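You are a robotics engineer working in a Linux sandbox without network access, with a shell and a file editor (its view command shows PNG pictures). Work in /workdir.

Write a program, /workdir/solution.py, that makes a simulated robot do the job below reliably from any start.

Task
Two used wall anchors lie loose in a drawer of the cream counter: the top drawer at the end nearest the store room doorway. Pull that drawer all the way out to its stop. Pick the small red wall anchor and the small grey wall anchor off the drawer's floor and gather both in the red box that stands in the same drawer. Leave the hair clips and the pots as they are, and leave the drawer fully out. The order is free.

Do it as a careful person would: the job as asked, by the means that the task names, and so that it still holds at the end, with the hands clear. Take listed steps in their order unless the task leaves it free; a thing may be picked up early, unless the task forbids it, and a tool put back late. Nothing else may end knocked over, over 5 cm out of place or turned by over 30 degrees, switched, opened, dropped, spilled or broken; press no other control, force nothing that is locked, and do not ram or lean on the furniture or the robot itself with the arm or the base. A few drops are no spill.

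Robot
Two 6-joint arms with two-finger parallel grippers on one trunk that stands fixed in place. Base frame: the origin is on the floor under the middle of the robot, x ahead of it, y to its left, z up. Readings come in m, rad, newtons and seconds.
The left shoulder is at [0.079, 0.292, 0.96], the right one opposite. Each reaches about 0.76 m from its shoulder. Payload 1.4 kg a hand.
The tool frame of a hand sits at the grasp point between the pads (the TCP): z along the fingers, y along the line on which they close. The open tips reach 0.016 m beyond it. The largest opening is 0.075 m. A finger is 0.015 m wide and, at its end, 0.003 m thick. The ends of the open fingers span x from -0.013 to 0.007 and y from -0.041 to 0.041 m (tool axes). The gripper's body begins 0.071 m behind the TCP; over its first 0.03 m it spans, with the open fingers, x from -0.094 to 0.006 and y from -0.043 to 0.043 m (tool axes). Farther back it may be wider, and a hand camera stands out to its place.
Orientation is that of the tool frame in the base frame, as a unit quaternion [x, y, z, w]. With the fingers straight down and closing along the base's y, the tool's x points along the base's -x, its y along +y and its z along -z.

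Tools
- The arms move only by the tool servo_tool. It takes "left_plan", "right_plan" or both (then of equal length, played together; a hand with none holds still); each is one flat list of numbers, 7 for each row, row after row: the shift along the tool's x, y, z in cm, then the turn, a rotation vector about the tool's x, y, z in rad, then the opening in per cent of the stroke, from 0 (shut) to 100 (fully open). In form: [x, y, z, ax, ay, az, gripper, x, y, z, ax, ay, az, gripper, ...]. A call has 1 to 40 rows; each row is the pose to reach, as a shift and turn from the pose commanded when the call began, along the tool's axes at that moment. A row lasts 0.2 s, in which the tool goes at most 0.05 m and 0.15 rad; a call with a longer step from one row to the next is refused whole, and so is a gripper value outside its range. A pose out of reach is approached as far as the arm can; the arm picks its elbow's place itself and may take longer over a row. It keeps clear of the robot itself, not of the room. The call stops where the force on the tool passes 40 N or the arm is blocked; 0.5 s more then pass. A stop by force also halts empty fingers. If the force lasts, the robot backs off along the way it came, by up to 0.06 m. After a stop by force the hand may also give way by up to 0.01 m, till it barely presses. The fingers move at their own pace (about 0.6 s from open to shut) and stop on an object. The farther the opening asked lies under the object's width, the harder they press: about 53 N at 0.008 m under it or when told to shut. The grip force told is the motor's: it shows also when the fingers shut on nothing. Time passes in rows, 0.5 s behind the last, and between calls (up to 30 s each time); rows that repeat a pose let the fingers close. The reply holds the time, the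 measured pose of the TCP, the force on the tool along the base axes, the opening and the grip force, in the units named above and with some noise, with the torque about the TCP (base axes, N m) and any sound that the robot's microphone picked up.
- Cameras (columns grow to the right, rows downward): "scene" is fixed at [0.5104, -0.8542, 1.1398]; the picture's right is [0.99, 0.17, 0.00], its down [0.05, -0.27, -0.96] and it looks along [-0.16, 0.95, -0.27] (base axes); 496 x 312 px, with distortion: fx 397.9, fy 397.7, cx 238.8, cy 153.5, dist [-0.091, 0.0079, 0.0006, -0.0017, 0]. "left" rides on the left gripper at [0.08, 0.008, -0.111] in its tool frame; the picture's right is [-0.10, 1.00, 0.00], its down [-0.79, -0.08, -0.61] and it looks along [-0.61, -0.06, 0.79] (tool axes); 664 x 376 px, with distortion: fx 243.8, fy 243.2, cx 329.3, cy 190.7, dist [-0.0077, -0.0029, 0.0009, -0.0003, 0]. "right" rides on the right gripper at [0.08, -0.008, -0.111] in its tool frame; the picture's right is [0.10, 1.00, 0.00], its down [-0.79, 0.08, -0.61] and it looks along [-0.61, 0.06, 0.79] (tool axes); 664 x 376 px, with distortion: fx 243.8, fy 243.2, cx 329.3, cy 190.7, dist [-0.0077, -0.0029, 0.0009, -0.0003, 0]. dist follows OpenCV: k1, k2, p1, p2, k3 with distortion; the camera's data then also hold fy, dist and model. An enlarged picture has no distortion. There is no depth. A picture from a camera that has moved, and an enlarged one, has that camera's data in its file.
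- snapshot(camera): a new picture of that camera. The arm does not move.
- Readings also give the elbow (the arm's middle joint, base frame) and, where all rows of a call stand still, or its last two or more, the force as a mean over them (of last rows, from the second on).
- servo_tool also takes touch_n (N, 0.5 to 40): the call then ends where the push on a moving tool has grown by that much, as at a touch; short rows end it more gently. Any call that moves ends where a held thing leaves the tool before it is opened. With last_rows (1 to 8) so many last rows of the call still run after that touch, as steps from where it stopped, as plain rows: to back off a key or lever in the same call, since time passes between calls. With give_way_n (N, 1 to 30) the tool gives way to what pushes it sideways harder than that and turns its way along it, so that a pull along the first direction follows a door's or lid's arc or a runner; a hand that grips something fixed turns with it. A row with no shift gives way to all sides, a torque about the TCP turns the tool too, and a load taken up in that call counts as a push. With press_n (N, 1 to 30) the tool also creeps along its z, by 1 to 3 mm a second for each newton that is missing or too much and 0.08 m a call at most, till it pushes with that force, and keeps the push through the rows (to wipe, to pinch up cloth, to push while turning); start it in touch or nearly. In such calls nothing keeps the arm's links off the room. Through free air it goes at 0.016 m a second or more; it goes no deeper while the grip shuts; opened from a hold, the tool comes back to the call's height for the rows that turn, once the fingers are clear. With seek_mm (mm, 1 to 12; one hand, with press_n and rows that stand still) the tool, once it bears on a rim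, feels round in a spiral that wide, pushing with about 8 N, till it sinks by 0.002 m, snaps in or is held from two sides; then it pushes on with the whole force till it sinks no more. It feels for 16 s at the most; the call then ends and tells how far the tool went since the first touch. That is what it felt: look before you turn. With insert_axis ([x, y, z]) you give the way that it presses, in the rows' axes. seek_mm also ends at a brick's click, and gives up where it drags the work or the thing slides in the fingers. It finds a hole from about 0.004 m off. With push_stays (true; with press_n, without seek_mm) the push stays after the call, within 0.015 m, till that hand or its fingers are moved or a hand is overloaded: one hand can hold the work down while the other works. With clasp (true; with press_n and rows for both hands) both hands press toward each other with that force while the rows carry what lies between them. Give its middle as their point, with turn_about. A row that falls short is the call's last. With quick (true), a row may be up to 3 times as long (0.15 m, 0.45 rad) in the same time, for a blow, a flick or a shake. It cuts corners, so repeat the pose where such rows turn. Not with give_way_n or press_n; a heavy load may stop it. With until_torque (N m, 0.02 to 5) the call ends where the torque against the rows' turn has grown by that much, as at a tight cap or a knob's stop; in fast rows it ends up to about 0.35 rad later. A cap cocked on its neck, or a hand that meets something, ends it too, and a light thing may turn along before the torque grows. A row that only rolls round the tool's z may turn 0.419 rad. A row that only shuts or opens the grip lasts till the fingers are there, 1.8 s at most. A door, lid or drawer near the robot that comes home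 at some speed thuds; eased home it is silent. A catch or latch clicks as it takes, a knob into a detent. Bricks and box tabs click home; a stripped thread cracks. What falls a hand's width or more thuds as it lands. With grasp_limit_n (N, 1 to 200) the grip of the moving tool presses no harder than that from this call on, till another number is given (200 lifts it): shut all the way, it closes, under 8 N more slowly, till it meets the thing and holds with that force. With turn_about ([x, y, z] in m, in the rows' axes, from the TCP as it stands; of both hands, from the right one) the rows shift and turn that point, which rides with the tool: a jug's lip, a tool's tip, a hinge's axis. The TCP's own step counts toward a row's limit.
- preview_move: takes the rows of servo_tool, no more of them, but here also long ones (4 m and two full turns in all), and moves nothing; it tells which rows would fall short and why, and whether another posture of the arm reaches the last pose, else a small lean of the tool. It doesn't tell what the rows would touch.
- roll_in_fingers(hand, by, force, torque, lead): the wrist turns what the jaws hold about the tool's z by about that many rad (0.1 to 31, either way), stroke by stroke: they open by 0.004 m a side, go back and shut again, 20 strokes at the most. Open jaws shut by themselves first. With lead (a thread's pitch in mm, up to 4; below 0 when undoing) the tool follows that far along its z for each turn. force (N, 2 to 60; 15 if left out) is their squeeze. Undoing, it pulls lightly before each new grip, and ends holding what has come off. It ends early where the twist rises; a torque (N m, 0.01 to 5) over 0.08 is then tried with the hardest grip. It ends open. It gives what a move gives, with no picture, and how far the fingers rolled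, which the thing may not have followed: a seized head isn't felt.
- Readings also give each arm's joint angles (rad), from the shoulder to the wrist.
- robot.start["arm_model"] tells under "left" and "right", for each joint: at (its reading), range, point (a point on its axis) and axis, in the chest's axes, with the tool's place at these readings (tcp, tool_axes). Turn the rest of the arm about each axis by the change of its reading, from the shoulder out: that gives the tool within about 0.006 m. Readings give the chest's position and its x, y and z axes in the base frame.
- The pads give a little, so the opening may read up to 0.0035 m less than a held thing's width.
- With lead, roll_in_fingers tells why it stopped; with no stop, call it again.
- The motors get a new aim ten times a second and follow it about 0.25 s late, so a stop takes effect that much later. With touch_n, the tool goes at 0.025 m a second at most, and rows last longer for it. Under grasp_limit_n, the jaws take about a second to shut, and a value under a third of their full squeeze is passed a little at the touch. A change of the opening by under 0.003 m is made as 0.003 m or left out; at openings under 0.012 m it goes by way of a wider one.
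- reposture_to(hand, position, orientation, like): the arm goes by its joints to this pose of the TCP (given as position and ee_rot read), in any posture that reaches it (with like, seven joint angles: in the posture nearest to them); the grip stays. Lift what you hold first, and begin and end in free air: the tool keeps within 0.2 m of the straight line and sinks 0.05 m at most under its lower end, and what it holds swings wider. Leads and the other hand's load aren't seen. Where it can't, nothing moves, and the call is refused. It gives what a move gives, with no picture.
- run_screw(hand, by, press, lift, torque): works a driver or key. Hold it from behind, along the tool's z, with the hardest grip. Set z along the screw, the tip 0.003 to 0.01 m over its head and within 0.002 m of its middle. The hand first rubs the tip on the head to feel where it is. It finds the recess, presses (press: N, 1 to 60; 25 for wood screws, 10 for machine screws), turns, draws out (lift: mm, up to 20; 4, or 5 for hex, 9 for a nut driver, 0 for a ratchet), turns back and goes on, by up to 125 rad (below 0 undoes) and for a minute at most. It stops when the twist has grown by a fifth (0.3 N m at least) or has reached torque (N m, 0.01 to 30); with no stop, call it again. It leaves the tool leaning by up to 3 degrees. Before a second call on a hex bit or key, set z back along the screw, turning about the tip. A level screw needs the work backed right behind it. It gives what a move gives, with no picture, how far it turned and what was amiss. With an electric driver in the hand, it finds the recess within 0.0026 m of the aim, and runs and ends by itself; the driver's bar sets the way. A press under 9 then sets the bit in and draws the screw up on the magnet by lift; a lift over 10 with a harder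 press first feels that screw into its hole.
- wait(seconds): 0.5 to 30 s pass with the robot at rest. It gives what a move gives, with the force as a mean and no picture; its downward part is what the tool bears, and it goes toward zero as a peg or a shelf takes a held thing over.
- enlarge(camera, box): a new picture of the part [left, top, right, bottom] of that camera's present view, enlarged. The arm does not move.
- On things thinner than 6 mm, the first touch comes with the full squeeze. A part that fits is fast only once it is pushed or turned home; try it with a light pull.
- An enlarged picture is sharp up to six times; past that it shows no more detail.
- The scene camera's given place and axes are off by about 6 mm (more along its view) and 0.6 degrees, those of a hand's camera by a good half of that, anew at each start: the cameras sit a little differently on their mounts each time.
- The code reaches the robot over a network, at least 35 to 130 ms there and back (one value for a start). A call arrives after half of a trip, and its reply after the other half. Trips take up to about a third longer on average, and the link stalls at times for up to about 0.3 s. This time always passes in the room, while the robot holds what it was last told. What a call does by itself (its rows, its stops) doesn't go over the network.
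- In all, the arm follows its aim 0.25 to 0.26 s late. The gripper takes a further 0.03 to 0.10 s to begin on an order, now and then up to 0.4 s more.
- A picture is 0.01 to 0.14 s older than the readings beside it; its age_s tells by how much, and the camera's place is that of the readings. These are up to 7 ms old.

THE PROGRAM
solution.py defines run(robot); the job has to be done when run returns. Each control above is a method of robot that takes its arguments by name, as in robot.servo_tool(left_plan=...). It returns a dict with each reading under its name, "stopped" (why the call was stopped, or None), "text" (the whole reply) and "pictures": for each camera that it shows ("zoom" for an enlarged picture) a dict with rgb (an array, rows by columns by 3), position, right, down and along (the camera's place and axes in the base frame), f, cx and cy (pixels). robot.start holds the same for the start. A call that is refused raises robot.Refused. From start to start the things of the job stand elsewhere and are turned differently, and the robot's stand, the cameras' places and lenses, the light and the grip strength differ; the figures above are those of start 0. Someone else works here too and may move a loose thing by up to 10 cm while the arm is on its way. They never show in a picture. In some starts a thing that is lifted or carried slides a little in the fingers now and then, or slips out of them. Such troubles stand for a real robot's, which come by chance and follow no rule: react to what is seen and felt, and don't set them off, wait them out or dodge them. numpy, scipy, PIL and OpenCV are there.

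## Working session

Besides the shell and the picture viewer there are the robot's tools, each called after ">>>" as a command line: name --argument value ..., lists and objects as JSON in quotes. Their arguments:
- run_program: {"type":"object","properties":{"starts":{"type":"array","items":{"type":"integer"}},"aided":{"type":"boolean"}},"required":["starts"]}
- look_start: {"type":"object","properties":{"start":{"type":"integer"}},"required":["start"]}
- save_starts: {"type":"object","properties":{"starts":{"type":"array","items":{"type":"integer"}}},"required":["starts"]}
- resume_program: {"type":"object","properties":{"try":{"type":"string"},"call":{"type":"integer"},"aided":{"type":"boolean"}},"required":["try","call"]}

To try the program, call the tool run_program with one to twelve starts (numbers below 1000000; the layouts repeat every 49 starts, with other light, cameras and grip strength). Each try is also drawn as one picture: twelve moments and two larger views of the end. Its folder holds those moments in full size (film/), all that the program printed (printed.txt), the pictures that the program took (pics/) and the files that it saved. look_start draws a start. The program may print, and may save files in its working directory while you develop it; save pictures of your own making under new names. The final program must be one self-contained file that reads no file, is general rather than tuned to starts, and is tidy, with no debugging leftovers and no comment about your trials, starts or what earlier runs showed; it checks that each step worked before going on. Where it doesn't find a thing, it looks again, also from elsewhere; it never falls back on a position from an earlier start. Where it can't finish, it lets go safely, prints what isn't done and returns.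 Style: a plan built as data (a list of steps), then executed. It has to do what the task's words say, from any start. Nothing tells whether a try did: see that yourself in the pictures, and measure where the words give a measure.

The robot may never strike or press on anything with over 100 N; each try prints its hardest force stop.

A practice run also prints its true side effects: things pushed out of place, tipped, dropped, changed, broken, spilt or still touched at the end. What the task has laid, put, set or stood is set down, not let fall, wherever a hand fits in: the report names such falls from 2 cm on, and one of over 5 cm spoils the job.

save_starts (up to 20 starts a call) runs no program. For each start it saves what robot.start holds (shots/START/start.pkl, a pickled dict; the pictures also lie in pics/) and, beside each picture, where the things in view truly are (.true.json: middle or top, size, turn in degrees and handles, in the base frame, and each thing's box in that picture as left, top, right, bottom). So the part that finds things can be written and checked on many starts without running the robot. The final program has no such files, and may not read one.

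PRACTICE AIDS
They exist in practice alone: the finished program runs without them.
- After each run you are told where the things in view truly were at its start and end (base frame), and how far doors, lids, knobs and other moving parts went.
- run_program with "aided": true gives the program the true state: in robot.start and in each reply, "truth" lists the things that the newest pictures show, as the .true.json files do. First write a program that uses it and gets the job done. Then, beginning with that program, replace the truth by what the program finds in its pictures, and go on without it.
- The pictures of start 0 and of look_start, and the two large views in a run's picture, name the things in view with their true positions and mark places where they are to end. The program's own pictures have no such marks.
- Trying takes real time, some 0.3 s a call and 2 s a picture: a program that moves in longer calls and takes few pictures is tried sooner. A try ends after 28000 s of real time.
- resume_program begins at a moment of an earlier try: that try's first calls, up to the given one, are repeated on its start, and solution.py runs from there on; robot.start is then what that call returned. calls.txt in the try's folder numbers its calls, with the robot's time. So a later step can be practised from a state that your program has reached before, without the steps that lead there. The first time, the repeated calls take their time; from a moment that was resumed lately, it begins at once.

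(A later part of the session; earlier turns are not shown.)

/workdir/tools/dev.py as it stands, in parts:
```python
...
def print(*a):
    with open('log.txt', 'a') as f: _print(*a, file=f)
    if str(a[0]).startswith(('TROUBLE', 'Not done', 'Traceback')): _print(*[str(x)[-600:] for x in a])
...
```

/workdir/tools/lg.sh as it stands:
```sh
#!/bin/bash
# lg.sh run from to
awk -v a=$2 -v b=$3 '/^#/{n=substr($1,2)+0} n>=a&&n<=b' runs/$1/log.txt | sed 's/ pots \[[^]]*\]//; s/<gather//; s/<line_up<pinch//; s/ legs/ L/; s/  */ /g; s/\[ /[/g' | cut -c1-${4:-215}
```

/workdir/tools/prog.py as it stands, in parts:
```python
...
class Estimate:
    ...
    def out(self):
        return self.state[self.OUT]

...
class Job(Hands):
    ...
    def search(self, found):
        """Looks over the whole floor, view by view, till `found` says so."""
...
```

>>> run_program --starts '[1002,1003,1005,1006,1007,1008,1009,1010,1011,1012,1013,1014]' --aided true

```text
start 1002: the program ran to its end; ended at 262 s after 86 calls; force stops 0; side effects: none; picture: runs/016_start1002/film.png
truly, at the start (base frame, m): grooming counter far right top drawer middle [0.809, 0.0, 0.729], slid to 0.0 (shut 0.0, open 0.39); hair brush middle [0.71, 0.212, 0.895], turned -88.0 degrees
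truly, at the end (base frame, m): grooming counter far right top drawer middle [0.42, 0.0, 0.729], slid to 0.3896 (shut 0.0, open 0.39); wall anchor middle [0.375, -0.054, 0.703], turned 52.0 degrees; spent battery box middle [0.378, -0.07, 0.719], turned -133.0 degrees; wall anchor middle [0.376, -0.087, 0.703], turned 47.0 degrees; hair clip middle [0.295, 0.118, 0.699], turned -90.0 degrees; hair clip middle [0.326, 0.12, 0.699], turned -91.0 degrees
truly, parts that move: grooming counter far right top drawer slides from 0 (shut) to 390 (open) mm: 0 at the start, 0 to 390 on the way, 389.6 at the end; grooming counter far right second drawer slides from 0 (shut) to 390 (open) mm: 0 at the start, 0 to 0 on the way, 0 at the end

start 1003: the program ran to its end; ended at 230 s after 73 calls; force stops 0; side effects: none; picture: runs/016_start1003/film.png
truly, at the start (base frame, m): grooming counter far right top drawer middle [0.759, 0.1, 0.729], slid to 0.0 (shut 0.0, open 0.39); hair brush middle [0.66, 0.312, 0.895], turned -88.0 degrees; electric toothbrush middle [0.74, 0.0, 0.988], turned -90.0 degrees
truly, at the end (base frame, m): grooming counter far right top drawer middle [0.37, 0.1, 0.729], slid to 0.3889 (shut 0.0, open 0.39); wall anchor middle [0.307, -0.052, 0.703], turned 62.0 degrees; spent battery box middle [0.283, -0.047, 0.719], turned 151.0 degrees; wall anchor middle [0.27, -0.039, 0.703], turned 79.0 degrees; hair clip middle [0.309, 0.263, 0.699], turned -90.0 degrees; hair clip middle [0.339, 0.265, 0.699], turned -91.0 degrees; hair clip middle [0.369, 0.265, 0.699], turned -91.0 degrees
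truly, parts that move: grooming counter far right top drawer slides from 0 (shut) to 390 (open) mm: 0 at the start, 0 to 390 on the way, 388.9 at the end; grooming counter far right second drawer slides from 0 (shut) to 390 (open) mm: 0 at the start, 0 to 0 on the way, 0 at the end; pink toothbrush button slides from 0 (shut) to 3 (open) mm: -0 at the start, -0 to -0 on the way, -0 at the end

start 1005: the program ran to its end; ended at 220 s after 73 calls; force stops 0; side effects: none; picture: runs/016_start1005/film.png
truly, at the start (base frame, m): grooming counter far right top drawer middle [0.759, 0.0, 0.729], slid to 0.0 (shut 0.0, open 0.39); hair brush middle [0.66, 0.212, 0.895], turned -88.0 degrees; electric toothbrush middle [0.74, -0.1, 0.988], turned -90.0 degrees
truly, at the end (base frame, m): grooming counter far right top drawer middle [0.37, 0.0, 0.729], slid to 0.3892 (shut 0.0, open 0.39); wall anchor middle [0.334, -0.082, 0.703], turned 135.0 degrees; spent battery box middle [0.342, -0.089, 0.719], turned -44.0 degrees; wall anchor middle [0.352, -0.115, 0.703], turned -137.0 degrees; hair clip middle [0.332, 0.165, 0.699], turned -91.0 degrees; hair clip middle [0.361, 0.165, 0.699], turned -91.0 degrees
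truly, parts that move: grooming counter far right top drawer slides from 0 (shut) to 390 (open) mm: 0 at the start, 0 to 390 on the way, 389.2 at the end; grooming counter far right second drawer slides from 0 (shut) to 390 (open) mm: 0 at the start, 0 to 0 on the way, 0 at the end; blue toothbrush button slides from 0 (shut) to 3 (open) mm: -0 at the start, -0 to -0 on the way, -0 at the end

start 1006: the program ran to its end; ended at 220 s after 72 calls; force stops 0; side effects: none; picture: runs/016_start1006/film.png
truly, at the start (base frame, m): grooming counter far right top drawer middle [0.859, 0.1, 0.729], slid to 0.0 (shut 0.0, open 0.39); hair brush middle [0.76, 0.312, 0.895], turned -88.0 degrees
truly, at the end (base frame, m): grooming counter far right top drawer middle [0.47, 0.1, 0.729], slid to 0.3897 (shut 0.0, open 0.39); wall anchor middle [0.351, -0.049, 0.703], turned 58.0 degrees; spent battery box middle [0.37, -0.055, 0.719], turned 78.0 degrees; wall anchor middle [0.383, -0.039, 0.703], turned -107.0 degrees; hair clip middle [0.345, 0.208, 0.699], turned -90.0 degrees; hair clip middle [0.376, 0.209, 0.699], turned -91.0 degrees; hair clip middle [0.405, 0.209, 0.699], turned -91.0 degrees; hair clip middle [0.435, 0.209, 0.699], turned -90.0 degrees
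truly, parts that move: grooming counter far right top drawer slides from 0 (shut) to 390 (open) mm: 0 at the start, 0 to 390 on the way, 389.7 at the end; grooming counter far right second drawer slides from 0 (shut) to 390 (open) mm: 0 at the start, 0 to 0 on the way, 0 at the end; pink toothbrush button slides from 0 (shut) to 3 (open) mm: -0 at the start, -0 to -0 on the way, -0 at the end

start 1007: the program ran to its end; ended at 252 s after 78 calls; force stops 0; side effects: none; picture: runs/016_start1007/film.png
truly, at the start (base frame, m): grooming counter far right top drawer middle [0.809, 0.0, 0.729], slid to 0.0 (shut 0.0, open 0.39); hair brush middle [0.71, 0.212, 0.895], turned -88.0 degrees
truly, at the end (base frame, m): grooming counter far right top drawer middle [0.42, 0.0, 0.729], slid to 0.3893 (shut 0.0, open 0.39); wall anchor middle [0.345, -0.074, 0.703], turned 121.0 degrees; spent battery box middle [0.343, -0.089, 0.719], turned 120.0 degrees; wall anchor middle [0.332, -0.083, 0.703], turned -57.0 degrees
truly, parts that move: grooming counter far right top drawer slides from 0 (shut) to 390 (open) mm: 0 at the start, 0 to 390 on the way, 389.3 at the end; grooming counter far right second drawer slides from 0 (shut) to 390 (open) mm: 0 at the start, 0 to 0 on the way, 0 at the end; pink toothbrush button slides from 0 (shut) to 3 (open) mm: -0 at the start, -0 to -0 on the way, -0 at the end; blue toothbrush button slides from 0 (shut) to 3 (open) mm: -0 at the start, -0 to -0 on the way, -0 at the end

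start 1008: the program ran to its end; ended at 240 s after 79 calls; force stops 0; side effects: none; picture: runs/016_start1008/film.png
truly, at the start (base frame, m): grooming counter far right top drawer middle [0.859, 0.1, 0.729], slid to 0.0 (shut 0.0, open 0.39)
truly, at the end (base frame, m): grooming counter far right top drawer middle [0.469, 0.1, 0.729], slid to 0.3898 (shut 0.0, open 0.39); wall anchor middle [0.382, -0.064, 0.703], turned 65.0 degrees; spent battery box middle [0.405, -0.057, 0.719], turned 162.0 degrees; wall anchor middle [0.399, -0.051, 0.703], turned 72.0 degrees; hair clip middle [0.345, 0.175, 0.699], turned -90.0 degrees; hair clip middle [0.376, 0.177, 0.699], turned -91.0 degrees
truly, parts that move: grooming counter far right top drawer slides from 0 (shut) to 390 (open) mm: 0 at the start, 0 to 390 on the way, 389.8 at the end; grooming counter far right second drawer slides from 0 (shut) to 390 (open) mm: 0 at the start, 0 to 0 on the way, 0 at the end; pink toothbrush button slides from 0 (shut) to 3 (open) mm: -0 at the start, -0 to -0 on the way, -0 at the end

start 1009: the program ran to its end; ended at 231 s after 75 calls; force stops 0; side effects: none; picture: runs/016_start1009/film.png
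truly, at the start (base frame, m): grooming counter far right top drawer middle [0.759, 0.0, 0.729], slid to 0.0 (shut 0.0, open 0.39); electric toothbrush middle [0.74, -0.1, 0.988], turned -90.0 degrees; hair brush middle [0.66, 0.212, 0.895], turned -88.0 degrees
truly, at the end (base frame, m): grooming counter far right top drawer middle [0.369, 0.0, 0.729], slid to 0.3897 (shut 0.0, open 0.39); wall anchor middle [0.278, -0.089, 0.703], turned 74.0 degrees; spent battery box middle [0.281, -0.076, 0.719], turned 73.0 degrees; wall anchor middle [0.267, -0.082, 0.703], turned -102.0 degrees; hair clip middle [0.276, 0.114, 0.699], turned -91.0 degrees; hair clip middle [0.305, 0.114, 0.699], turned -91.0 degrees
truly, parts that move: grooming counter far right top drawer slides from 0 (shut) to 390 (open) mm: 0 at the start, 0 to 390 on the way, 389.7 at the end; grooming counter far right second drawer slides from 0 (shut) to 390 (open) mm: 0 at the start, 0 to 0 on the way, 0 at the end

start 1010: the program ran to its end; ended at 246 s after 82 calls; force stops 0; side effects: none; picture: runs/016_start1010/film.png
truly, at the start (base frame, m): grooming counter far right top drawer middle [0.859, 0.05, 0.729], slid to 0.0 (shut 0.0, open 0.39); hair brush middle [0.76, 0.262, 0.895], turned -88.0 degrees
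truly, at the end (base frame, m): grooming counter far right top drawer middle [0.469, 0.05, 0.729], slid to 0.39 (shut 0.0, open 0.39); wall anchor middle [0.403, -0.005, 0.703], turned -138.0 degrees; spent battery box middle [0.4, 0.003, 0.719], turned 126.0 degrees; wall anchor middle [0.39, 0.016, 0.703], turned 45.0 degrees; hair clip middle [0.396, 0.213, 0.699], turned -90.0 degrees; hair clip middle [0.426, 0.215, 0.699], turned -91.0 degrees; hair clip middle [0.456, 0.215, 0.699], turned -91.0 degrees
truly, parts that move: grooming counter far right top drawer slides from 0 (shut) to 390 (open) mm: 0 at the start, 0 to 390 on the way, 390 at the end; grooming counter far right second drawer slides from 0 (shut) to 390 (open) mm: 0 at the start, 0 to 0 on the way, 0 at the end; pink toothbrush button slides from 0 (shut) to 3 (open) mm: -0 at the start, -0 to -0 on the way, -0 at the end

start 1011: the program ran to its end; ended at 241 s after 77 calls; force stops 0; side effects: none; picture: runs/016_start1011/film.png
truly, at the start (base frame, m): grooming counter far right top drawer middle [0.809, 0.05, 0.729], slid to 0.0 (shut 0.0, open 0.39); hair brush middle [0.71, 0.262, 0.895], turned -88.0 degrees
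truly, at the end (base frame, m): grooming counter far right top drawer middle [0.419, 0.05, 0.729], slid to 0.3898 (shut 0.0, open 0.39); wall anchor middle [0.403, -0.091, 0.703], turned 166.0 degrees; spent battery box middle [0.412, -0.09, 0.719], turned 166.0 degrees; hair clip middle [0.365, 0.213, 0.699], turned -90.0 degrees; hair clip middle [0.395, 0.215, 0.699], turned -91.0 degrees; hair clip middle [0.425, 0.215, 0.699], turned -91.0 degrees
truly, parts that move: grooming counter far right top drawer slides from 0 (shut) to 390 (open) mm: 0 at the start, 0 to 390 on the way, 389.8 at the end; grooming counter far right second drawer slides from 0 (shut) to 390 (open) mm: 0 at the start, 0 to 0 on the way, 0 at the end; pink toothbrush button slides from 0 (shut) to 3 (open) mm: -0 at the start, -0 to -0 on the way, -0 at the end; blue toothbrush button slides from 0 (shut) to 3 (open) mm: -0 at the start, -0 to -0 on the way, -0 at the end

start 1012: the program ran to its end; ended at 245 s after 77 calls; force stops 0; side effects: none; picture: runs/016_start1012/film.png
truly, at the start (base frame, m): grooming counter far right top drawer middle [0.809, 0.05, 0.729], slid to 0.0 (shut 0.0, open 0.39); hair brush middle [0.71, 0.262, 0.895], turned -88.0 degrees
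truly, at the end (base frame, m): grooming counter far right top drawer middle [0.42, 0.05, 0.729], slid to 0.3888 (shut 0.0, open 0.39); wall anchor middle [0.406, -0.072, 0.703], turned -131.0 degrees; spent battery box middle [0.389, -0.073, 0.719], turned -136.0 degrees; wall anchor middle [0.362, -0.064, 0.703], turned -137.0 degrees
truly, parts that move: grooming counter far right top drawer slides from 0 (shut) to 390 (open) mm: 0 at the start, 0 to 390 on the way, 388.8 at the end; grooming counter far right second drawer slides from 0 (shut) to 390 (open) mm: 0 at the start, 0 to 0 on the way, 0 at the end; pink toothbrush button slides from 0 (shut) to 3 (open) mm: -0 at the start, -0 to -0 on the way, -0 at the end

start 1013: the program ran to its end; ended at 232 s after 72 calls; force stops 0; side effects: none; picture: runs/016_start1013/film.png
truly, at the start (base frame, m): grooming counter far right top drawer middle [0.809, 0.05, 0.729], slid to 0.0 (shut 0.0, open 0.39); hair brush middle [0.71, 0.262, 0.895], turned -88.0 degrees; electric toothbrush middle [0.79, -0.05, 0.988], turned -90.0 degrees
truly, at the end (base frame, m): grooming counter far right top drawer middle [0.42, 0.05, 0.729], slid to 0.3896 (shut 0.0, open 0.39); wall anchor middle [0.351, -0.096, 0.703], turned 96.0 degrees; spent battery box middle [0.321, -0.083, 0.719], turned -4.0 degrees; wall anchor middle [0.332, -0.097, 0.703], turned 86.0 degrees
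truly, parts that move: grooming counter far right top drawer slides from 0 (shut) to 390 (open) mm: 0 at the start, 0 to 390 on the way, 389.6 at the end; grooming counter far right second drawer slides from 0 (shut) to 390 (open) mm: 0 at the start, 0 to 0 on the way, 0 at the end; pink toothbrush button slides from 0 (shut) to 3 (open) mm: -0 at the start, -0 to -0 on the way, -0 at the end; blue toothbrush button slides from 0 (shut) to 3 (open) mm: -0 at the start, -0 to -0 on the way, -0 at the end

start 1014: the program ran to its end; ended at 228 s after 74 calls; force stops 0; side effects: none; picture: runs/016_start1014/film.png
truly, at the start (base frame, m): grooming counter far right top drawer middle [0.859, 0.0, 0.729], slid to 0.0 (shut 0.0, open 0.39)
truly, at the end (base frame, m): grooming counter far right top drawer middle [0.47, 0.0, 0.729], slid to 0.3895 (shut 0.0, open 0.39); wall anchor middle [0.386, -0.157, 0.703], turned 88.0 degrees; spent battery box middle [0.377, -0.144, 0.719], turned -72.0 degrees; wall anchor middle [0.367, -0.148, 0.703], turned -87.0 degrees
truly, parts that move: grooming counter far right top drawer slides from 0 (shut) to 390 (open) mm: 0 at the start, 0 to 390 on the way, 389.5 at the end; grooming counter far right second drawer slides from 0 (shut) to 390 (open) mm: 0 at the start, 0 to 0 on the way, 0 at the end; pink toothbrush button slides from 0 (shut) to 3 (open) mm: -0 at the start, -0 to -0 on the way, -0 at the end; blue toothbrush button slides from 0 (shut) to 3 (open) mm: -0 at the start, -0 to -0 on the way, -0 at the end
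```

```bash
cd /workdir; cat > tools/sm.py <<'E'
import sys,re,glob
for d in sorted(glob.glob('runs/%s*'%sys.argv[1])):
    L=open(d+'/log.txt').read().split('\n');out=[]
    for l in L:
        if 'GRASP' in l: m=re.search(r'GRASP (\w)\w+ yaw,lean,roll \[(.*?)\].*open (\S+) cost (\S+)',l);out.append('G%s[%s]o%s c%s'%(m[1],','.join(x.rstrip('.') for x in m[2].split()),m[3][3:],m[4]))
        elif 'RELEASE' in l: m=re.findall(r'\[(.*?)\]',l)[1].split();out.append('R(h%s c%s)'%(m[3].rstrip('.'),m[4]))
        elif l.startswith(('TROUBLE','Not')): out.append('!!'+l[-45:])
        elif re.search(r' w [\d.]+ +\S',l): out.append('STOP:'+l.split()[0]+l.split()[3][:14]+':'+re.search(r' w [\d.]+ +(.*)',l)[1][:40])
        elif 'grip<take' in l or 'grip<let_go' in l or 'touch_down<lower' in l: out.append('w'+re.search(r' w ([\d.]+)',l)[1])
        elif 'LOOK' in l and 'False' in l: out.append('nofit'+l.split()[0])
    print(d[5:],' '.join(out))
E
python tools/sm.py 016; tools/lg.sh 016_start1011 60 200 | grep LOOK
```

```text
016_start1002 Gr[180,25,0]o28 c0.46 Gr[180,30,0]o28 c0.48 w15.1 w7.6 R(h2 c0.8) w7.6 w17.6 Gr[180,10,0]o28 c0.20 w14.4 w7.6 R(h2 c1.1) w7.6 w17.6
016_start1003 Gl[180,10,0]o28 c0.24 w15.1 w7.6 R(h9 c1.4) w7.6 w17.6 Gl[0,10,0]o28 c0.19 w14.6 w7.6 R(h9 c1.5) w7.6 w17.6
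016_start1005 Gr[180,10,0]o28 c0.19 w15.4 w7.7 R(h2 c0.5) w8.0 w17.9 Gr[180,15,0]o28 c0.22 w16.3 w7.7 R(h2 c1.4) R(h2 c0.9) w8.0 w17.9
016_start1006 Gl[0,0,0]o28 c0.25 w14.9 w7.6 R(h9 c2.) w7.6 w17.8 Gl[180,15,0]o28 c0.30 w14.9 w7.6 R(h9 c1.7) w7.6 w17.5
016_start1007 Gl[180,15,0]o28 c0.42 w15.0 w7.7 R(h2 c0.6) w7.7 w17.6 Gr[0,-15,0]o28 c0.91 w14.3 w7.7 R(h2 c2.4) w7.7 w17.6
016_start1008 Gl[180,10,0]o28 c0.19 w15.1 w7.6 R(h9 c1.4) w7.6 w17.6 Gl[190,30,16]o28 c2.20 Gl[190,35,12]o28 c1.59 w15.5 w6.5 R(h2 c0.6) R(h2 c0.4) w6.5 w17.6
016_start1009 Gr[180,15,0]o28 c0.22 w15.0 w7.6 R(h2 c0.7) w7.6 w17.6 Gr[0,-20,-4]o28 c1.09 w14.9 w7.6 R(h2 c2.5) w7.6 w17.5
016_start1010 Gl[180,15,0]o28 c0.24 w14.9 w7.7 R(h2 c0.6) w7.7 w17.7 Gl[180,30,-4]o28 c0.69 w14.6 w7.7 R(h2 c1.1) R(h2 c0.8) R(h2 c0.9) w7.7 w17.7
016_start1011 Gl[180,10,0]o28 c0.21 w15.2 w7.4 R(h2 c0.6) w7.4 w17.5 Gl[180,25,-4]o28 c0.53 w14.4 w7.4 R(h2 c1.4) w7.4 w7.4 w17.5
016_start1012 Gl[180,10,0]o28 c0.25 w15.1 w7.7 R(h2 c0.6) w7.7 w17.7 Gr[10,-5,-4]o28 c0.84 Gr[10,0,-4]o28 c0.48 w15.1 w7.5 R(h9 c1.3) w7.5 w17.5
016_start1013 Gr[0,5,0]o28 c0.44 w14.5 w7.6 R(h2 c1.) w7.6 w17.6 Gr[180,0,0]o28 c0.24 w15.9 w7.7 R(h2 c1.) w7.7 w17.7
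016_start1014 Gr[180,25,0]o28 c0.66 w14.3 w7.6 R(h9 c1.) w7.6 w17.6 Gr[0,5,0]o28 c0.22 w14.7 w7.6 R(h2 c1.5) w7.6 w17.6
#65 LOOK l True 144/164 chi11 step [1.2 1.5 5.8] [-0.5 -0.1 0.9] out 388.8 box(203 -139 y168) TRUE out 389.7 w(197 -138 703 y165) s(207 -140 719 y166) w(184 -124 773 y72) 3.3s
#74 LOOK l True 133/160 chi3 step [-0.3 -1. 2.4] [-0.1 0. -0.1] out 388.7 box(201 -140 y167) TRUE out 389.8 w(198 -141 703 y166) s(207 -140 719 y166) w(171 -113 703 y74) 2.8s
#76 LOOK l True 268/278 chi4 step [-0. 2.9 1.1] [0.1 0.4 -0.3] out 389.8 box(206 -139 y166) TRUE out 389.8 w(198 -141 703 y166) s(207 -140 719 y166) 3.5s
```

```bash
cd /workdir; tools/lg.sh 016_start1011 50 200 250
```

```text
#50 t156 l back_off<let_go L1 at [188.5 -134.1 777.8] lag [-2.8 4.3 -11.2] 1.6d F [4.2 -5.1 -2.8] w 17.5 
#51 LOOK l True 130/136 chi1 step [-0.4 -1.3 0.2] [0. 0.1 -0. ] out 389.3 box(207 -139 y166) grey(306 -129 y175 n2) TRUE out 389.8 w(197 -138 703 y165) s(207 -140 719 y166) 3.5s
 GRASP left yaw,lean,roll [180. 25. -4.] off 0.0 open 0.028 cost 0.53 z 714.5 1.7s
#52 t164 l travel<close_in<line_up<take L1 at [298.6 -129.3 848.9] lag [-1.6 -2.4 4.4] 0.8d F [-6.2 4.8 -0.1] w 27.7 
#53 LOOK l True 192/198 chi1 step [-1. -0.7 -1.2] [-0. -0.3 0.1] out 389.5 box(207 -139 y166) grey(306 -129 y175 n2) TRUE out 389.8 s(207 -140 719 y166) w(305 -128 700 y174) 2.7s
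#54 t170 l travel<close_in<line_up<take L1 at [296.8 -126.4 765.4] lag [-3.6 0.5 -7.1] 1.0d F [5.4 -6.3 -1.2] w 27.7 
#55 LOOK l True 108/127 chi5 step [-0.1 -1.3 -3. ] [0.2 0.3 0.2] out 389.4 box(203 -137 y166) grey(306 -129 y175 n2) TRUE out 389.8 s(207 -140 719 y166) w(305 -128 700 y174) 3.4s
#56 t176 l settle<close_in<line_up<take L1 at [296.9 -125.7 766.9] lag [-3.5 1.2 -5.6] 0.9d F [-0.7 0.3 -0.9] w 27.7 
#57 t179 l settle<close_in<line_up<take L1 at [301.5 -130.4 740.2] lag [1.1 -3.5 10.7] 0.9d F [-0.9 -1. 1.3] w 27.7 
#58 t181 l settle<close_in<line_up<take L1 at [300. -127.6 726.8] lag [0.6 -3.6 6.4] 0.6d F [-0.2 -0.8 1.3] w 27.7 
#59 LOOK l True 71/79 chi1 step [-0.1 0.6 0.5] [-0.2 0. 0.1] out 389.4 box(203 -137 y166) grey(306 -129 y175 n2) TRUE out 389.8 w(197 -138 703 y165) s(207 -140 719 y166) w(305 -128 700 y174) 1.4s
#60 t184 l touch_down<take L1 at [300.7 -127.2 714.7] lag [0.9 -3.9 12.2] 0.8d F [-2.4 1.7 3.9] w 27.7 
#61 t186 l grip<take L1 at [302.2 -127.4 714.1] lag [2.4 -4.1 11.7] 1.0d F [-6.7 5.3 3.7] w 14.4 
#62 t188 l grip<take L1 at [303.1 -127.9 714.1] lag [3.3 -4.6 11.7] 1.2d F [3.7 -4.8 1.8] w 7.4 
 RELEASE [24. -9.] [-105. 20. -10. 2. 1.4] z 720.6 1.0s
#63 t192 l carry_to_box L1 at [297.7 -124.5 772.7] lag [-2.7 2.4 -9.8] 1.0d F [-2. 2.6 -1.3] w 7.4 
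#64 t200 l travel<carry_to_box L2 at [184.1 -121.1 786.5] lag [-1. -0.1 3.9] 0.7d F [-5.4 4.7 0.8] w 7.4 
#65 LOOK l True 144/164 chi11 step [1.2 1.5 5.8] [-0.5 -0.1 0.9] out 388.8 box(203 -139 y168) TRUE out 389.7 w(197 -138 703 y165) s(207 -140 719 y166) w(184 -124 773 y72) 3.3s
#66 t206 l settle<lower L1 at [183. -125. 780.3] lag [-1.3 -1.5 5.7] 0.6d F [-5.3 4.4 1. ] w 7.4 
#67 t207 l settle<lower L1 at [185.2 -123.3 775.1] lag [-0.2 -1. 5.4] 0.5d F [-4.3 4.2 0.9] w 7.4 
#68 t210 l settle<lower L1 at [186.3 -125.6 743.7] lag [2. -2.1 7. ] 0.8d F [0.2 -0.2 0.4] w 7.4 
#69 t212 l settle<lower L1 at [184.4 -122.9 735.6] lag [1.8 -1.2 4.9] 0.5d F [-1.1 1. 0.9] w 7.4 
#70 t214 l touch_down<lower L1 at [184.9 -124.1 725.2] lag [2.4 -1.8 10.5] 0.7d F [-3.3 3.1 5. ] w 7.4 
#71 t216 l touch_down<lower L1 at [184.9 -125.5 724.9] lag [2.9 -3.9 15.8] 0.9d F [-1.4 1.6 4.4] w 7.4 
#72 t218 l grip<let_go L1 at [184.6 -124.4 718.6] lag [2.7 -2.7 9.4] 0.8d F [-1.3 0. 2.3] w 17.5 
#73 t220 l back_off<let_go L1 at [182.8 -122.3 780.1] lag [-1.8 2.1 -8.9] 1.1d F [0.5 -0.4 -0.9] w 17.5 
#74 LOOK l True 133/160 chi3 step [-0.3 -1. 2.4] [-0.1 0. -0.1] out 388.7 box(201 -140 y167) TRUE out 389.8 w(198 -141 703 y166) s(207 -140 719 y166) w(171 -113 703 y74) 2.8s
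#75 t232 l travel<survey<look_over L1 at [168.1 -60.9 913.7] lag [-1.9 -0.9 -6.3] 1.2d F [1.8 -2.3 -1.1] w 0.0 
#76 LOOK l True 268/278 chi4 step [-0. 2.9 1.1] [0.1 0.4 -0.3] out 389.8 box(206 -139 y166) TRUE out 389.8 w(198 -141 703 y166) s(207 -140 719 y166) 3.5s
#77 t241 l travel<park<withdraw L1 at [2.1 371.7 1029.9] lag [1. 0.8 -0.1] 0.2d F [1.3 0.7 1.6] w 0.0 
```

>>> run_program --starts '[1015,1016,1017,1018,1019,1020,1021,1022,1023,1024,1025,1026]'

```text
start 1015: the program ran to its end; ended at 245 s after 80 calls; force stops 0; side effects: none; picture: runs/017_start1015/film.png
truly, at the start (base frame, m): grooming counter far right top drawer middle [0.859, 0.0, 0.729], slid to 0.0 (shut 0.0, open 0.39); hair brush middle [0.76, 0.212, 0.895], turned -88.0 degrees
truly, at the end (base frame, m): grooming counter far right top drawer middle [0.47, 0.0, 0.729], slid to 0.3895 (shut 0.0, open 0.39); wall anchor middle [0.396, -0.151, 0.703], turned -77.0 degrees; spent battery box middle [0.386, -0.143, 0.719], turned 101.0 degrees; wall anchor middle [0.376, -0.155, 0.703], turned 99.0 degrees
truly, parts that move: grooming counter far right top drawer slides from 0 (shut) to 390 (open) mm: 0 at the start, 0 to 390 on the way, 389.5 at the end; grooming counter far right second drawer slides from 0 (shut) to 390 (open) mm: 0 at the start, 0 to 0 on the way, 0 at the end; pink toothbrush button slides from 0 (shut) to 3 (open) mm: -0 at the start, -0 to -0 on the way, -0 at the end; blue toothbrush button slides from 0 (shut) to 3 (open) mm: -0 at the start, -0 to -0 on the way, -0 at the end

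start 1016: the program ran to its end; ended at 223 s after 76 calls; force stops 0; side effects: none; picture: runs/017_start1016/film.png
truly, at the start (base frame, m): grooming counter far right top drawer middle [0.859, 0.0, 0.729], slid to 0.0 (shut 0.0, open 0.39)
truly, at the end (base frame, m): grooming counter far right top drawer middle [0.469, 0.0, 0.729], slid to 0.3899 (shut 0.0, open 0.39); wall anchor middle [0.387, -0.148, 0.703], turned 83.0 degrees; spent battery box middle [0.38, -0.136, 0.719], turned 84.0 degrees
truly, parts that move: grooming counter far right top drawer slides from 0 (shut) to 390 (open) mm: 0 at the start, 0 to 390 on the way, 389.9 at the end; grooming counter far right second drawer slides from 0 (shut) to 390 (open) mm: 0 at the start, 0 to 0 on the way, 0 at the end; pink toothbrush button slides from 0 (shut) to 3 (open) mm: -0 at the start, -0 to -0 on the way, -0 at the end; blue toothbrush button slides from 0 (shut) to 3 (open) mm: -0 at the start, -0 to -0 on the way, -0 at the end

start 1017: the program ran to its end; ended at 236 s after 79 calls; force stops 0; side effects: none; picture: runs/017_start1017/film.png
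truly, at the start (base frame, m): grooming counter far right top drawer middle [0.859, 0.05, 0.729], slid to 0.0 (shut 0.0, open 0.39)
truly, at the end (base frame, m): grooming counter far right top drawer middle [0.469, 0.05, 0.729], slid to 0.39 (shut 0.0, open 0.39); wall anchor middle [0.395, -0.128, 0.703], turned -122.0 degrees; spent battery box middle [0.387, -0.098, 0.719], turned 110.0 degrees; wall anchor middle [0.375, -0.091, 0.703], turned 105.0 degrees
truly, parts that move: grooming counter far right top drawer slides from 0 (shut) to 390 (open) mm: 0 at the start, 0 to 390 on the way, 390 at the end; grooming counter far right second drawer slides from 0 (shut) to 390 (open) mm: 0 at the start, 0 to 0 on the way, 0 at the end; pink toothbrush button slides from 0 (shut) to 3 (open) mm: -0 at the start, -0 to -0 on the way, -0 at the end

start 1018: the program ran to its end; ended at 276 s after 89 calls; force stops 0; side effects: none; picture: runs/017_start1018/film.png
truly, at the start (base frame, m): grooming counter far right top drawer middle [0.809, 0.0, 0.729], slid to 0.0 (shut 0.0, open 0.39)
truly, at the end (base frame, m): grooming counter far right top drawer middle [0.419, 0.0, 0.729], slid to 0.3899 (shut 0.0, open 0.39); wall anchor middle [0.378, -0.067, 0.703], turned -151.0 degrees; spent battery box middle [0.366, -0.076, 0.719], turned 29.0 degrees; wall anchor middle [0.369, -0.083, 0.703], turned 30.0 degrees; hair clip middle [0.346, 0.163, 0.699], turned -90.0 degrees; hair clip middle [0.406, 0.165, 0.699], turned -91.0 degrees
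truly, parts that move: grooming counter far right top drawer slides from 0 (shut) to 390 (open) mm: 0 at the start, 0 to 390 on the way, 389.9 at the end; grooming counter far right second drawer slides from 0 (shut) to 390 (open) mm: 0 at the start, 0 to 0 on the way, 0 at the end; pink toothbrush button slides from 0 (shut) to 3 (open) mm: -0 at the start, -0 to -0 on the way, -0 at the end; blue toothbrush button slides from 0 (shut) to 3 (open) mm: -0 at the start, -0 to -0 on the way, -0 at the end

start 1019: the program ran to its end; ended at 242 s after 76 calls; force stops 0; side effects: none; picture: runs/017_start1019/film.png
truly, at the start (base frame, m): grooming counter far right top drawer middle [0.759, 0.05, 0.729], slid to 0.0 (shut 0.0, open 0.39); hair brush middle [0.66, 0.262, 0.895], turned -88.0 degrees
truly, at the end (base frame, m): grooming counter far right top drawer middle [0.37, 0.05, 0.729], slid to 0.3894 (shut 0.0, open 0.39); wall anchor middle [0.29, -0.056, 0.703], turned -85.0 degrees; spent battery box middle [0.277, -0.058, 0.719], turned -174.0 degrees; wall anchor middle [0.264, -0.074, 0.703], turned 95.0 degrees; hair clip middle [0.277, 0.151, 0.699], turned -91.0 degrees; hair clip middle [0.306, 0.151, 0.699], turned -91.0 degrees; hair clip middle [0.336, 0.15, 0.699], turned -90.0 degrees
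truly, parts that move: grooming counter far right top drawer slides from 0 (shut) to 390 (open) mm: 0 at the start, 0 to 390 on the way, 389.4 at the end; grooming counter far right second drawer slides from 0 (shut) to 390 (open) mm: 0 at the start, 0 to 0 on the way, 0 at the end; pink toothbrush button slides from 0 (shut) to 3 (open) mm: -0 at the start, -0 to -0 on the way, -0 at the end

start 1020: the program ran to its end; ended at 239 s after 77 calls; force stops 0; side effects: none; picture: runs/017_start1020/film.png
truly, at the start (base frame, m): grooming counter far right top drawer middle [0.859, 0.0, 0.729], slid to 0.0 (shut 0.0, open 0.39)
truly, at the end (base frame, m): grooming counter far right top drawer middle [0.47, 0.0, 0.729], slid to 0.3891 (shut 0.0, open 0.39); wall anchor middle [0.399, -0.105, 0.703], turned -90.0 degrees; spent battery box middle [0.394, -0.091, 0.719], turned 113.0 degrees; wall anchor middle [0.379, -0.085, 0.703], turned 111.0 degrees
truly, parts that move: grooming counter far right top drawer slides from 0 (shut) to 390 (open) mm: 0 at the start, 0 to 390 on the way, 389.1 at the end; grooming counter far right second drawer slides from 0 (shut) to 390 (open) mm: 0 at the start, 0 to 0 on the way, 0 at the end; pink toothbrush button slides from 0 (shut) to 3 (open) mm: -0 at the start, -0 to -0 on the way, -0 at the end; blue toothbrush button slides from 0 (shut) to 3 (open) mm: -0 at the start, -0 to -0 on the way, -0 at the end

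start 1021: the program ran to its end; ended at 218 s after 75 calls; force stops 0; side effects: none; picture: runs/017_start1021/film.png
truly, at the start (base frame, m): grooming counter far right top drawer middle [0.859, 0.05, 0.729], slid to 0.0 (shut 0.0, open 0.39); hair brush middle [0.76, 0.262, 0.895], turned -88.0 degrees
truly, at the end (base frame, m): grooming counter far right top drawer middle [0.469, 0.05, 0.729], slid to 0.39 (shut 0.0, open 0.39); wall anchor middle [0.398, -0.007, 0.703], turned -95.0 degrees; spent battery box middle [0.408, -0.023, 0.719], turned 83.0 degrees; wall anchor middle [0.418, -0.01, 0.703], turned -92.0 degrees
truly, parts that move: grooming counter far right top drawer slides from 0 (shut) to 390 (open) mm: 0 at the start, 0 to 390 on the way, 390 at the end; grooming counter far right second drawer slides from 0 (shut) to 390 (open) mm: 0 at the start, 0 to 0 on the way, 0 at the end; pink toothbrush button slides from 0 (shut) to 3 (open) mm: -0 at the start, -0 to -0 on the way, -0 at the end

start 1022: the program ran to its end; ended at 236 s after 76 calls; force stops 0; side effects: none; picture: runs/017_start1022/film.png
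truly, at the start (base frame, m): grooming counter far right top drawer middle [0.859, 0.1, 0.729], slid to 0.0 (shut 0.0, open 0.39)
truly, at the end (base frame, m): grooming counter far right top drawer middle [0.47, 0.1, 0.729], slid to 0.3897 (shut 0.0, open 0.39); wall anchor middle [0.373, -0.028, 0.703], turned 50.0 degrees; spent battery box middle [0.384, -0.02, 0.719], turned -126.0 degrees; wall anchor middle [0.373, -0.012, 0.703], turned -132.0 degrees
truly, parts that move: grooming counter far right top drawer slides from 0 (shut) to 390 (open) mm: 0 at the start, 0 to 390 on the way, 389.7 at the end; grooming counter far right second drawer slides from 0 (shut) to 390 (open) mm: 0 at the start, 0 to 0 on the way, 0 at the end; pink toothbrush button slides from 0 (shut) to 3 (open) mm: -0 at the start, -0 to -0 on the way, -0 at the end; blue toothbrush button slides from 0 (shut) to 3 (open) mm: -0 at the start, -0 to -0 on the way, -0 at the end

start 1023: the program ran to its end; ended at 221 s after 72 calls; force stops 0; side effects: none; picture: runs/017_start1023/film.png
truly, at the start (base frame, m): grooming counter far right top drawer middle [0.809, 0.1, 0.729], slid to 0.0 (shut 0.0, open 0.39); hair brush middle [0.71, 0.312, 0.895], turned -88.0 degrees
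truly, at the end (base frame, m): grooming counter far right top drawer middle [0.42, 0.1, 0.729], slid to 0.3895 (shut 0.0, open 0.39); spent battery box middle [0.416, -0.065, 0.719], turned -177.0 degrees; hair clip middle [0.363, 0.263, 0.699], turned -90.0 degrees; hair clip middle [0.394, 0.265, 0.699], turned -91.0 degrees; hair clip middle [0.423, 0.265, 0.699], turned -91.0 degrees; hair clip middle [0.362, 0.188, 0.699], turned -87.0 degrees; hair clip middle [0.453, 0.264, 0.699], turned -90.0 degrees; hair clip middle [0.392, 0.187, 0.699], turned -95.0 degrees
truly, parts that move: grooming counter far right top drawer slides from 0 (shut) to 390 (open) mm: 0 at the start, 0 to 390 on the way, 389.5 at the end; grooming counter far right second drawer slides from 0 (shut) to 390 (open) mm: 0 at the start, 0 to 0 on the way, 0 at the end; pink toothbrush button slides from 0 (shut) to 3 (open) mm: -0 at the start, -0 to -0 on the way, -0 at the end; blue toothbrush button slides from 0 (shut) to 3 (open) mm: -0 at the start, -0 to -0 on the way, -0 at the end

start 1024: the program ran to its end; ended at 253 s after 85 calls; force stops 0; side effects: none; picture: runs/017_start1024/film.png
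truly, at the start (base frame, m): grooming counter far right top drawer middle [0.859, 0.05, 0.729], slid to 0.0 (shut 0.0, open 0.39)
truly, at the end (base frame, m): grooming counter far right top drawer middle [0.47, 0.05, 0.729], slid to 0.3893 (shut 0.0, open 0.39); wall anchor middle [0.411, -0.058, 0.703], turned -64.0 degrees; spent battery box middle [0.416, -0.041, 0.719], turned 106.0 degrees; wall anchor middle [0.427, -0.041, 0.703], turned -63.0 degrees; hair clip middle [0.346, 0.175, 0.699], turned -90.0 degrees
truly, parts that move: grooming counter far right top drawer slides from 0 (shut) to 390 (open) mm: 0 at the start, 0 to 390 on the way, 389.3 at the end; grooming counter far right second drawer slides from 0 (shut) to 390 (open) mm: 0 at the start, 0 to 0 on the way, 0 at the end; pink toothbrush button slides from 0 (shut) to 3 (open) mm: -0 at the start, -0 to -0 on the way, -0 at the end

start 1025: the program ran to its end; ended at 226 s after 73 calls; force stops 0; side effects: none; picture: runs/017_start1025/film.png
truly, at the start (base frame, m): grooming counter far right top drawer middle [0.809, 0.05, 0.729], slid to 0.0 (shut 0.0, open 0.39)
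truly, at the end (base frame, m): grooming counter far right top drawer middle [0.419, 0.05, 0.729], slid to 0.3899 (shut 0.0, open 0.39); wall anchor middle [0.307, -0.066, 0.703], turned 91.0 degrees; spent battery box middle [0.323, -0.078, 0.719], turned -75.0 degrees; wall anchor middle [0.325, -0.094, 0.703], turned 89.0 degrees
truly, parts that move: grooming counter far right top drawer slides from 0 (shut) to 390 (open) mm: 0 at the start, 0 to 390 on the way, 389.9 at the end; grooming counter far right second drawer slides from 0 (shut) to 390 (open) mm: 0 at the start, 0 to 0 on the way, 0 at the end; pink toothbrush button slides from 0 (shut) to 3 (open) mm: -0 at the start, -0 to -0 on the way, -0 at the end

start 1026: the program ran to its end; ended at 255 s after 83 calls; force stops 0; side effects: none; picture: runs/017_start1026/film.png
truly, at the start (base frame, m): grooming counter far right top drawer middle [0.809, 0.0, 0.729], slid to 0.0 (shut 0.0, open 0.39); hair brush middle [0.71, 0.212, 0.895], turned -88.0 degrees
truly, at the end (base frame, m): grooming counter far right top drawer middle [0.42, 0.0, 0.729], slid to 0.3895 (shut 0.0, open 0.39); wall anchor middle [0.332, -0.088, 0.703], turned 100.0 degrees; spent battery box middle [0.335, -0.097, 0.719], turned 98.0 degrees; wall anchor middle [0.327, -0.116, 0.703], turned 108.0 degrees
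truly, parts that move: grooming counter far right top drawer slides from 0 (shut) to 390 (open) mm: 0 at the start, 0 to 390 on the way, 389.5 at the end; grooming counter far right second drawer slides from 0 (shut) to 390 (open) mm: 0 at the start, 0 to 0 on the way, 0 at the end; pink toothbrush button slides from 0 (shut) to 3 (open) mm: -0 at the start, -0 to -0 on the way, -0 at the end
```

```bash
cd /workdir; python tools/sm.py 017; tools/lg.sh 017_start1018 24 200 | grep -v "settle<\|travel<" | cut -c1-170
```

```text
017_start1015 Gl[180,30,0]o28 c0.57 w14.9 w8.1 R(h2 c0.5) w8.1 w18.0 Gr[0,10,0]o28 c0.42 Gr[0,5,0]o28 c0.09 w15.2 w7.7 R(h2 c1.6) w7.7 w17.7
017_start1016 Gl[180,30,0]o28 c0.58 w15.0 w7.5 R(h2 c0.5) w7.5 w17.5 Gr[180,10,0]o28 c0.42 w14.3 w7.5 R(h2 c1.5) w7.5 w17.5
017_start1017 Gl[190,-20,-4]o28 c1.12 w15.1 w7.6 R(h9 c2.6) w7.6 w17.6 Gl[190,25,-16]o28 c2.20 w15.7 w7.0 R(h2 c1.3) w6.7 w17.6
017_start1018 Gl[180,10,0]o28 c0.21 w15.1 w7.9 R(h2 c0.7) w7.9 w18.0 Gr[-85,-5,0]o64 c3.80 w43.9 w37.4 R(h2 c1.7) w37.4 w47.5
017_start1019 Gl[180,15,0]o28 c0.23 w15.0 w7.6 R(h2 c0.6) w7.6 w17.6 Gr[0,5,0]o28 c0.42 w14.6 w7.6 R(h9 c1.4) w7.6 w17.6
017_start1020 Gr[0,5,-8]o28 c0.76 w15.1 w7.6 R(h2 c0.8) w7.6 w17.5 Gr[0,5,0]o28 c0.20 w14.9 w7.6 R(h2 c1.6) w7.6 w17.6
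017_start1021 Gl[180,10,0]o28 c0.18 w15.0 w7.6 R(h2 c0.6) w7.6 w17.5 Gl[180,20,0]o28 c0.30 w14.5 w7.6 R(h2 c1.5) w7.6 w17.5
017_start1022 Gl[180,-10,0]o2 c1.46 w15.0 w7.7 R(h9 c1.3) w7.7 w17.8 Gr[0,5,0]o28 c0.43 w14.4 w7.7 R(h9 c2.) w7.7 w17.6
017_start1023 Gl[180,10,0]o28 c0.24 w15.1 w7.6 R(h9 c1.4) w7.6 w17.6 Gl[180,10,0]o28 c0.24 w15.0 w7.6 R(h9 c1.9) w7.6 w17.6
017_start1024 Gr[0,5,-8]o28 c0.76 Gr[0,10,-8]o28 c0.38 w14.3 w6.6 R(h2 c0.6) w6.6 w17.6 Gr[10,0,-12]o28 c1.40 w13.8 w7.6 R(h2 c1.8) w7.5 w17.5
017_start1025 Gl[180,10,0]o28 c0.19 w15.1 w7.5 R(h2 c1.2) w7.5 w17.5 Gr[190,0,-12]o28 c1.41 w14.8 w6.8 R(h2 c1.3) w6.6 w17.5
017_start1026 Gl[180,10,0]o28 c0.20 w15.1 w7.6 R(h2 c0.5) w7.6 w17.6 Gr[0,10,-4]o28 c0.49 w14.9 w7.6 R(h9 c1.8) R(h9 c1.5) w7.6 w17.6
#24 t76 l draw_to_stop L1 at [-34. 60.9 817.8] lag [15.1 0.9 -3.2] 2.3d F [6.5 -1.5 -1.4] w 0.0 
#25 t79 l draw_to_stop L1 at [-49.6 60.8 817.7] lag [14.5 0.8 -3.3] 2.5d F [6.6 -0.7 -0.9] w 0.0 
#26 t81 l draw_to_stop L1 at [-52.2 60.7 818.2] lag [26.9 0.7 -2.8] 5.1d F [9. 0.9 -1. ] w 0.0 
#27 t86 l back_off<draw_to_stop L2 at [89.1 61.2 891.9] lag [-1.4 0.5 -6.3] 1.0d F [0.2 -0.9 -1.9] w 0.0 
#28 LOOK l True 312/328 chi1 step [-0.7 -0.2 -0.7] [0. 0.1 -0. ] out 388.9 box(155 -76 y29) grey(215 -200 y175 n2) 3.7s
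#30 LOOK l True 239/252 chi3 step [-1.8 0.2 1.2] [-0.3 0. 0. ] out 389.3 box(159 -78 y28) red(257 -15 y18 n1) grey(215 -200 y175 n2) 3.5s
#32 LOOK l True 187/198 chi4 step [2.2 -0.7 -0.5] [0.2 0.4 0. ] out 389.2 box(156 -76 y28) red(256 -16 y18 n2) grey(213 -200 y174 n3) 3.4s
 GRASP left yaw,lean,roll [180. 10. 0.] off 0.0 open 0.028 cost 0.21 z 713.0 1.5s
#34 LOOK l True 235/244 chi4 step [-0.9 1.1 1.9] [0.2 -0. 0. ] out 389.0 box(156 -76 y28) red(260 -17 y17 n3) grey(213 -200 y174 n3) 2.4s
#36 LOOK l True 135/143 chi6 step [1.4 1.7 1.6] [0. -0. -0.4] out 388.9 box(156 -76 y28) red(260 -15 y17 n4) grey(213 -200 y174 n3) 2.2s
#40 LOOK l True 54/69 chi0 step [-0.2 -0.8 0. ] [0. 0.1 0.1] out 388.9 box(157 -77 y29) red(260 -16 y17 n5) grey(213 -200 y174 n3) 2.5s
#41 t132 l touch_down<take L1 at [259.1 -17.6 712.7] lag [1.5 -3.9 8.7] 0.9d F [-2. 0.4 1.5] w 28.1 
#42 t134 l grip<take L1 at [258.5 -17.2 712. ] lag [0.9 -3.5 8. ] 0.5d F [-5.9 4.3 2.7] w 15.1 
#43 t136 l grip<take L1 at [258.2 -16.7 712. ] lag [0.6 -3. 8. ] 0.3d F [-0.4 0. 2.5] w 7.9 
 RELEASE [12. 0.] [-165. 10. 0. 2. 0.7] z 718.0 0.8s
#44 t139 l carry_to_box L1 at [253.1 -14.1 770. ] lag [-4.2 2.5 -11. ] 1.5d F [1.6 -0.7 -2.4] w 7.9 
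#47 LOOK l True 137/154 chi3 step [1.7 -1.2 1.5] [0.1 0.1 0.2] out 388.9 box(161 -80 y27) grey(218 -201 y176 n4) 2.7s
#51 t161 l touch_down<lower L1 at [173.6 -73.2 718.5] lag [3.2 -1.6 8.5] 1.0d F [-0.7 0.6 1.9] w 7.9 
#52 t163 l grip<let_go L1 at [172.8 -72.2 716.2] lag [2.4 -0.6 6.1] 0.7d F [-1.8 2.6 1.5] w 18.0 
#53 t166 l back_off<let_go L1 at [170.6 -67.8 778.5] lag [-2.2 4.4 -10.5] 1.5d F [0.5 -0.7 -2. ] w 18.0 
#54 LOOK l True 142/158 chi2 step [0.9 0.4 1.3] [0.1 0.1 0. ] out 388.8 box(160 -81 y27) grey(218 -201 y176 n5) 2.4s
 GRASP right yaw,lean,roll [-85. -5. 0.] off 1.4999999999999996 open 0.064 cost 3.80 z 712.3 4.2s
#58 LOOK r True 202/230 chi6 step [3.9 -3.8 -0.6] [0.1 -0.5 0.1] out 388.7 box(154 -83 y29) grey(218 -201 y176 n5) 2.1s
#60 LOOK r True 158/164 chi1 step [-1. -0.5 -0.3] [-0.1 -0. 0. ] out 388.8 box(153 -81 y31) grey(218 -201 y176 n5) 2.0s
#64 LOOK r True 107/108 chi1 step [-0.5 0.4 -0. ] [-0. 0.1 0.2] out 388.8 box(153 -81 y31) grey(218 -201 y176 n5) 1.4s
#65 t208 r touch_down<take L1 at [217.2 -197.8 711.8] lag [1.7 2.7 9.2] 0.7d F [-1.5 -0.4 4.6] w 64.1 
#66 t210 r grip<take L1 at [217.9 -197.3 711.6] lag [2.4 3.2 9. ] 0.8d F [-0.9 -0.5 4. ] w 43.9 
#67 t212 r grip<take L1 at [218.4 -198.2 711.5] lag [2.9 2.3 8.9] 0.7d F [0.9 1.3 2.8] w 37.4 
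 RELEASE [0. -9.] [120. 10. 0. 2. 1.7] z 718.0 1.5s
#68 t217 r carry_to_box L1 at [213.2 -199.9 774.5] lag [-4.8 -1.9 -5.8] 1.0d F [-0.5 -0.9 -2.4] w 37.4 
#70 LOOK r True 110/149 chi3 step [-1.1 -1.4 -1.3] [0.5 -0. -0. ] out 388.9 box(155 -79 y32) 1.8s
#74 t230 r touch_down<lower L1 at [160.4 -86.9 719.9] lag [4.4 1.3 7.4] 0.6d F [0.6 -1.2 3.2] w 37.4 
#75 t233 r grip<let_go L1 at [160.7 -87.4 720.5] lag [4.7 0.8 7.9] 0.6d F [-0.4 -0.8 1.2] w 47.5 
#76 t236 r back_off<let_go L1 at [158.9 -88.8 783.4] lag [-1.8 -1.4 -5.6] 0.9d F [1.8 -0.6 -3.1] w 47.5 
#77 LOOK r True 103/143 chi1 step [0.1 -0.1 -0.1] [0.1 0. -0.1] out 388.8 box(158 -78 y32) 1.7s
#79 LOOK r True 239/256 chi5 step [0.3 0.4 -2.1] [0.2 0.6 -0.6] out 385.6 box(157 -76 y28) 2.0s
#81 LOOK r True 292/326 chi11 step [-1.2 2.5 2.1] [0.1 -0.4 0.1] out 386.6 box(157 -75 y29) 2.0s
#85 t262 r draw_to_stop L1 at [58.2 -0.5 818.1] lag [-0.4 -0.5 -2.9] 0.9d F [1.2 -0.1 -1.3] w 0.0 
#86 t264 r draw_to_stop L1 at [56. -0.2 818.5] lag [12.4 -0.2 -2.5] 1.5d F [6.1 2.9 -1.2] w 0.0 
#87 t268 r back_off<draw_to_stop L2 at [86.5 -1.1 890.6] lag [-2.8 -0.9 -7.9] 1.1d F [0.5 0.1 -2.7] w 0.0 
#88 LOOK r True 292/326 chi2 step [0.5 -1. -0.7] [-0.1 0.1 -0.2] out 387.8 box(157 -75 y29) 2.0s
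```

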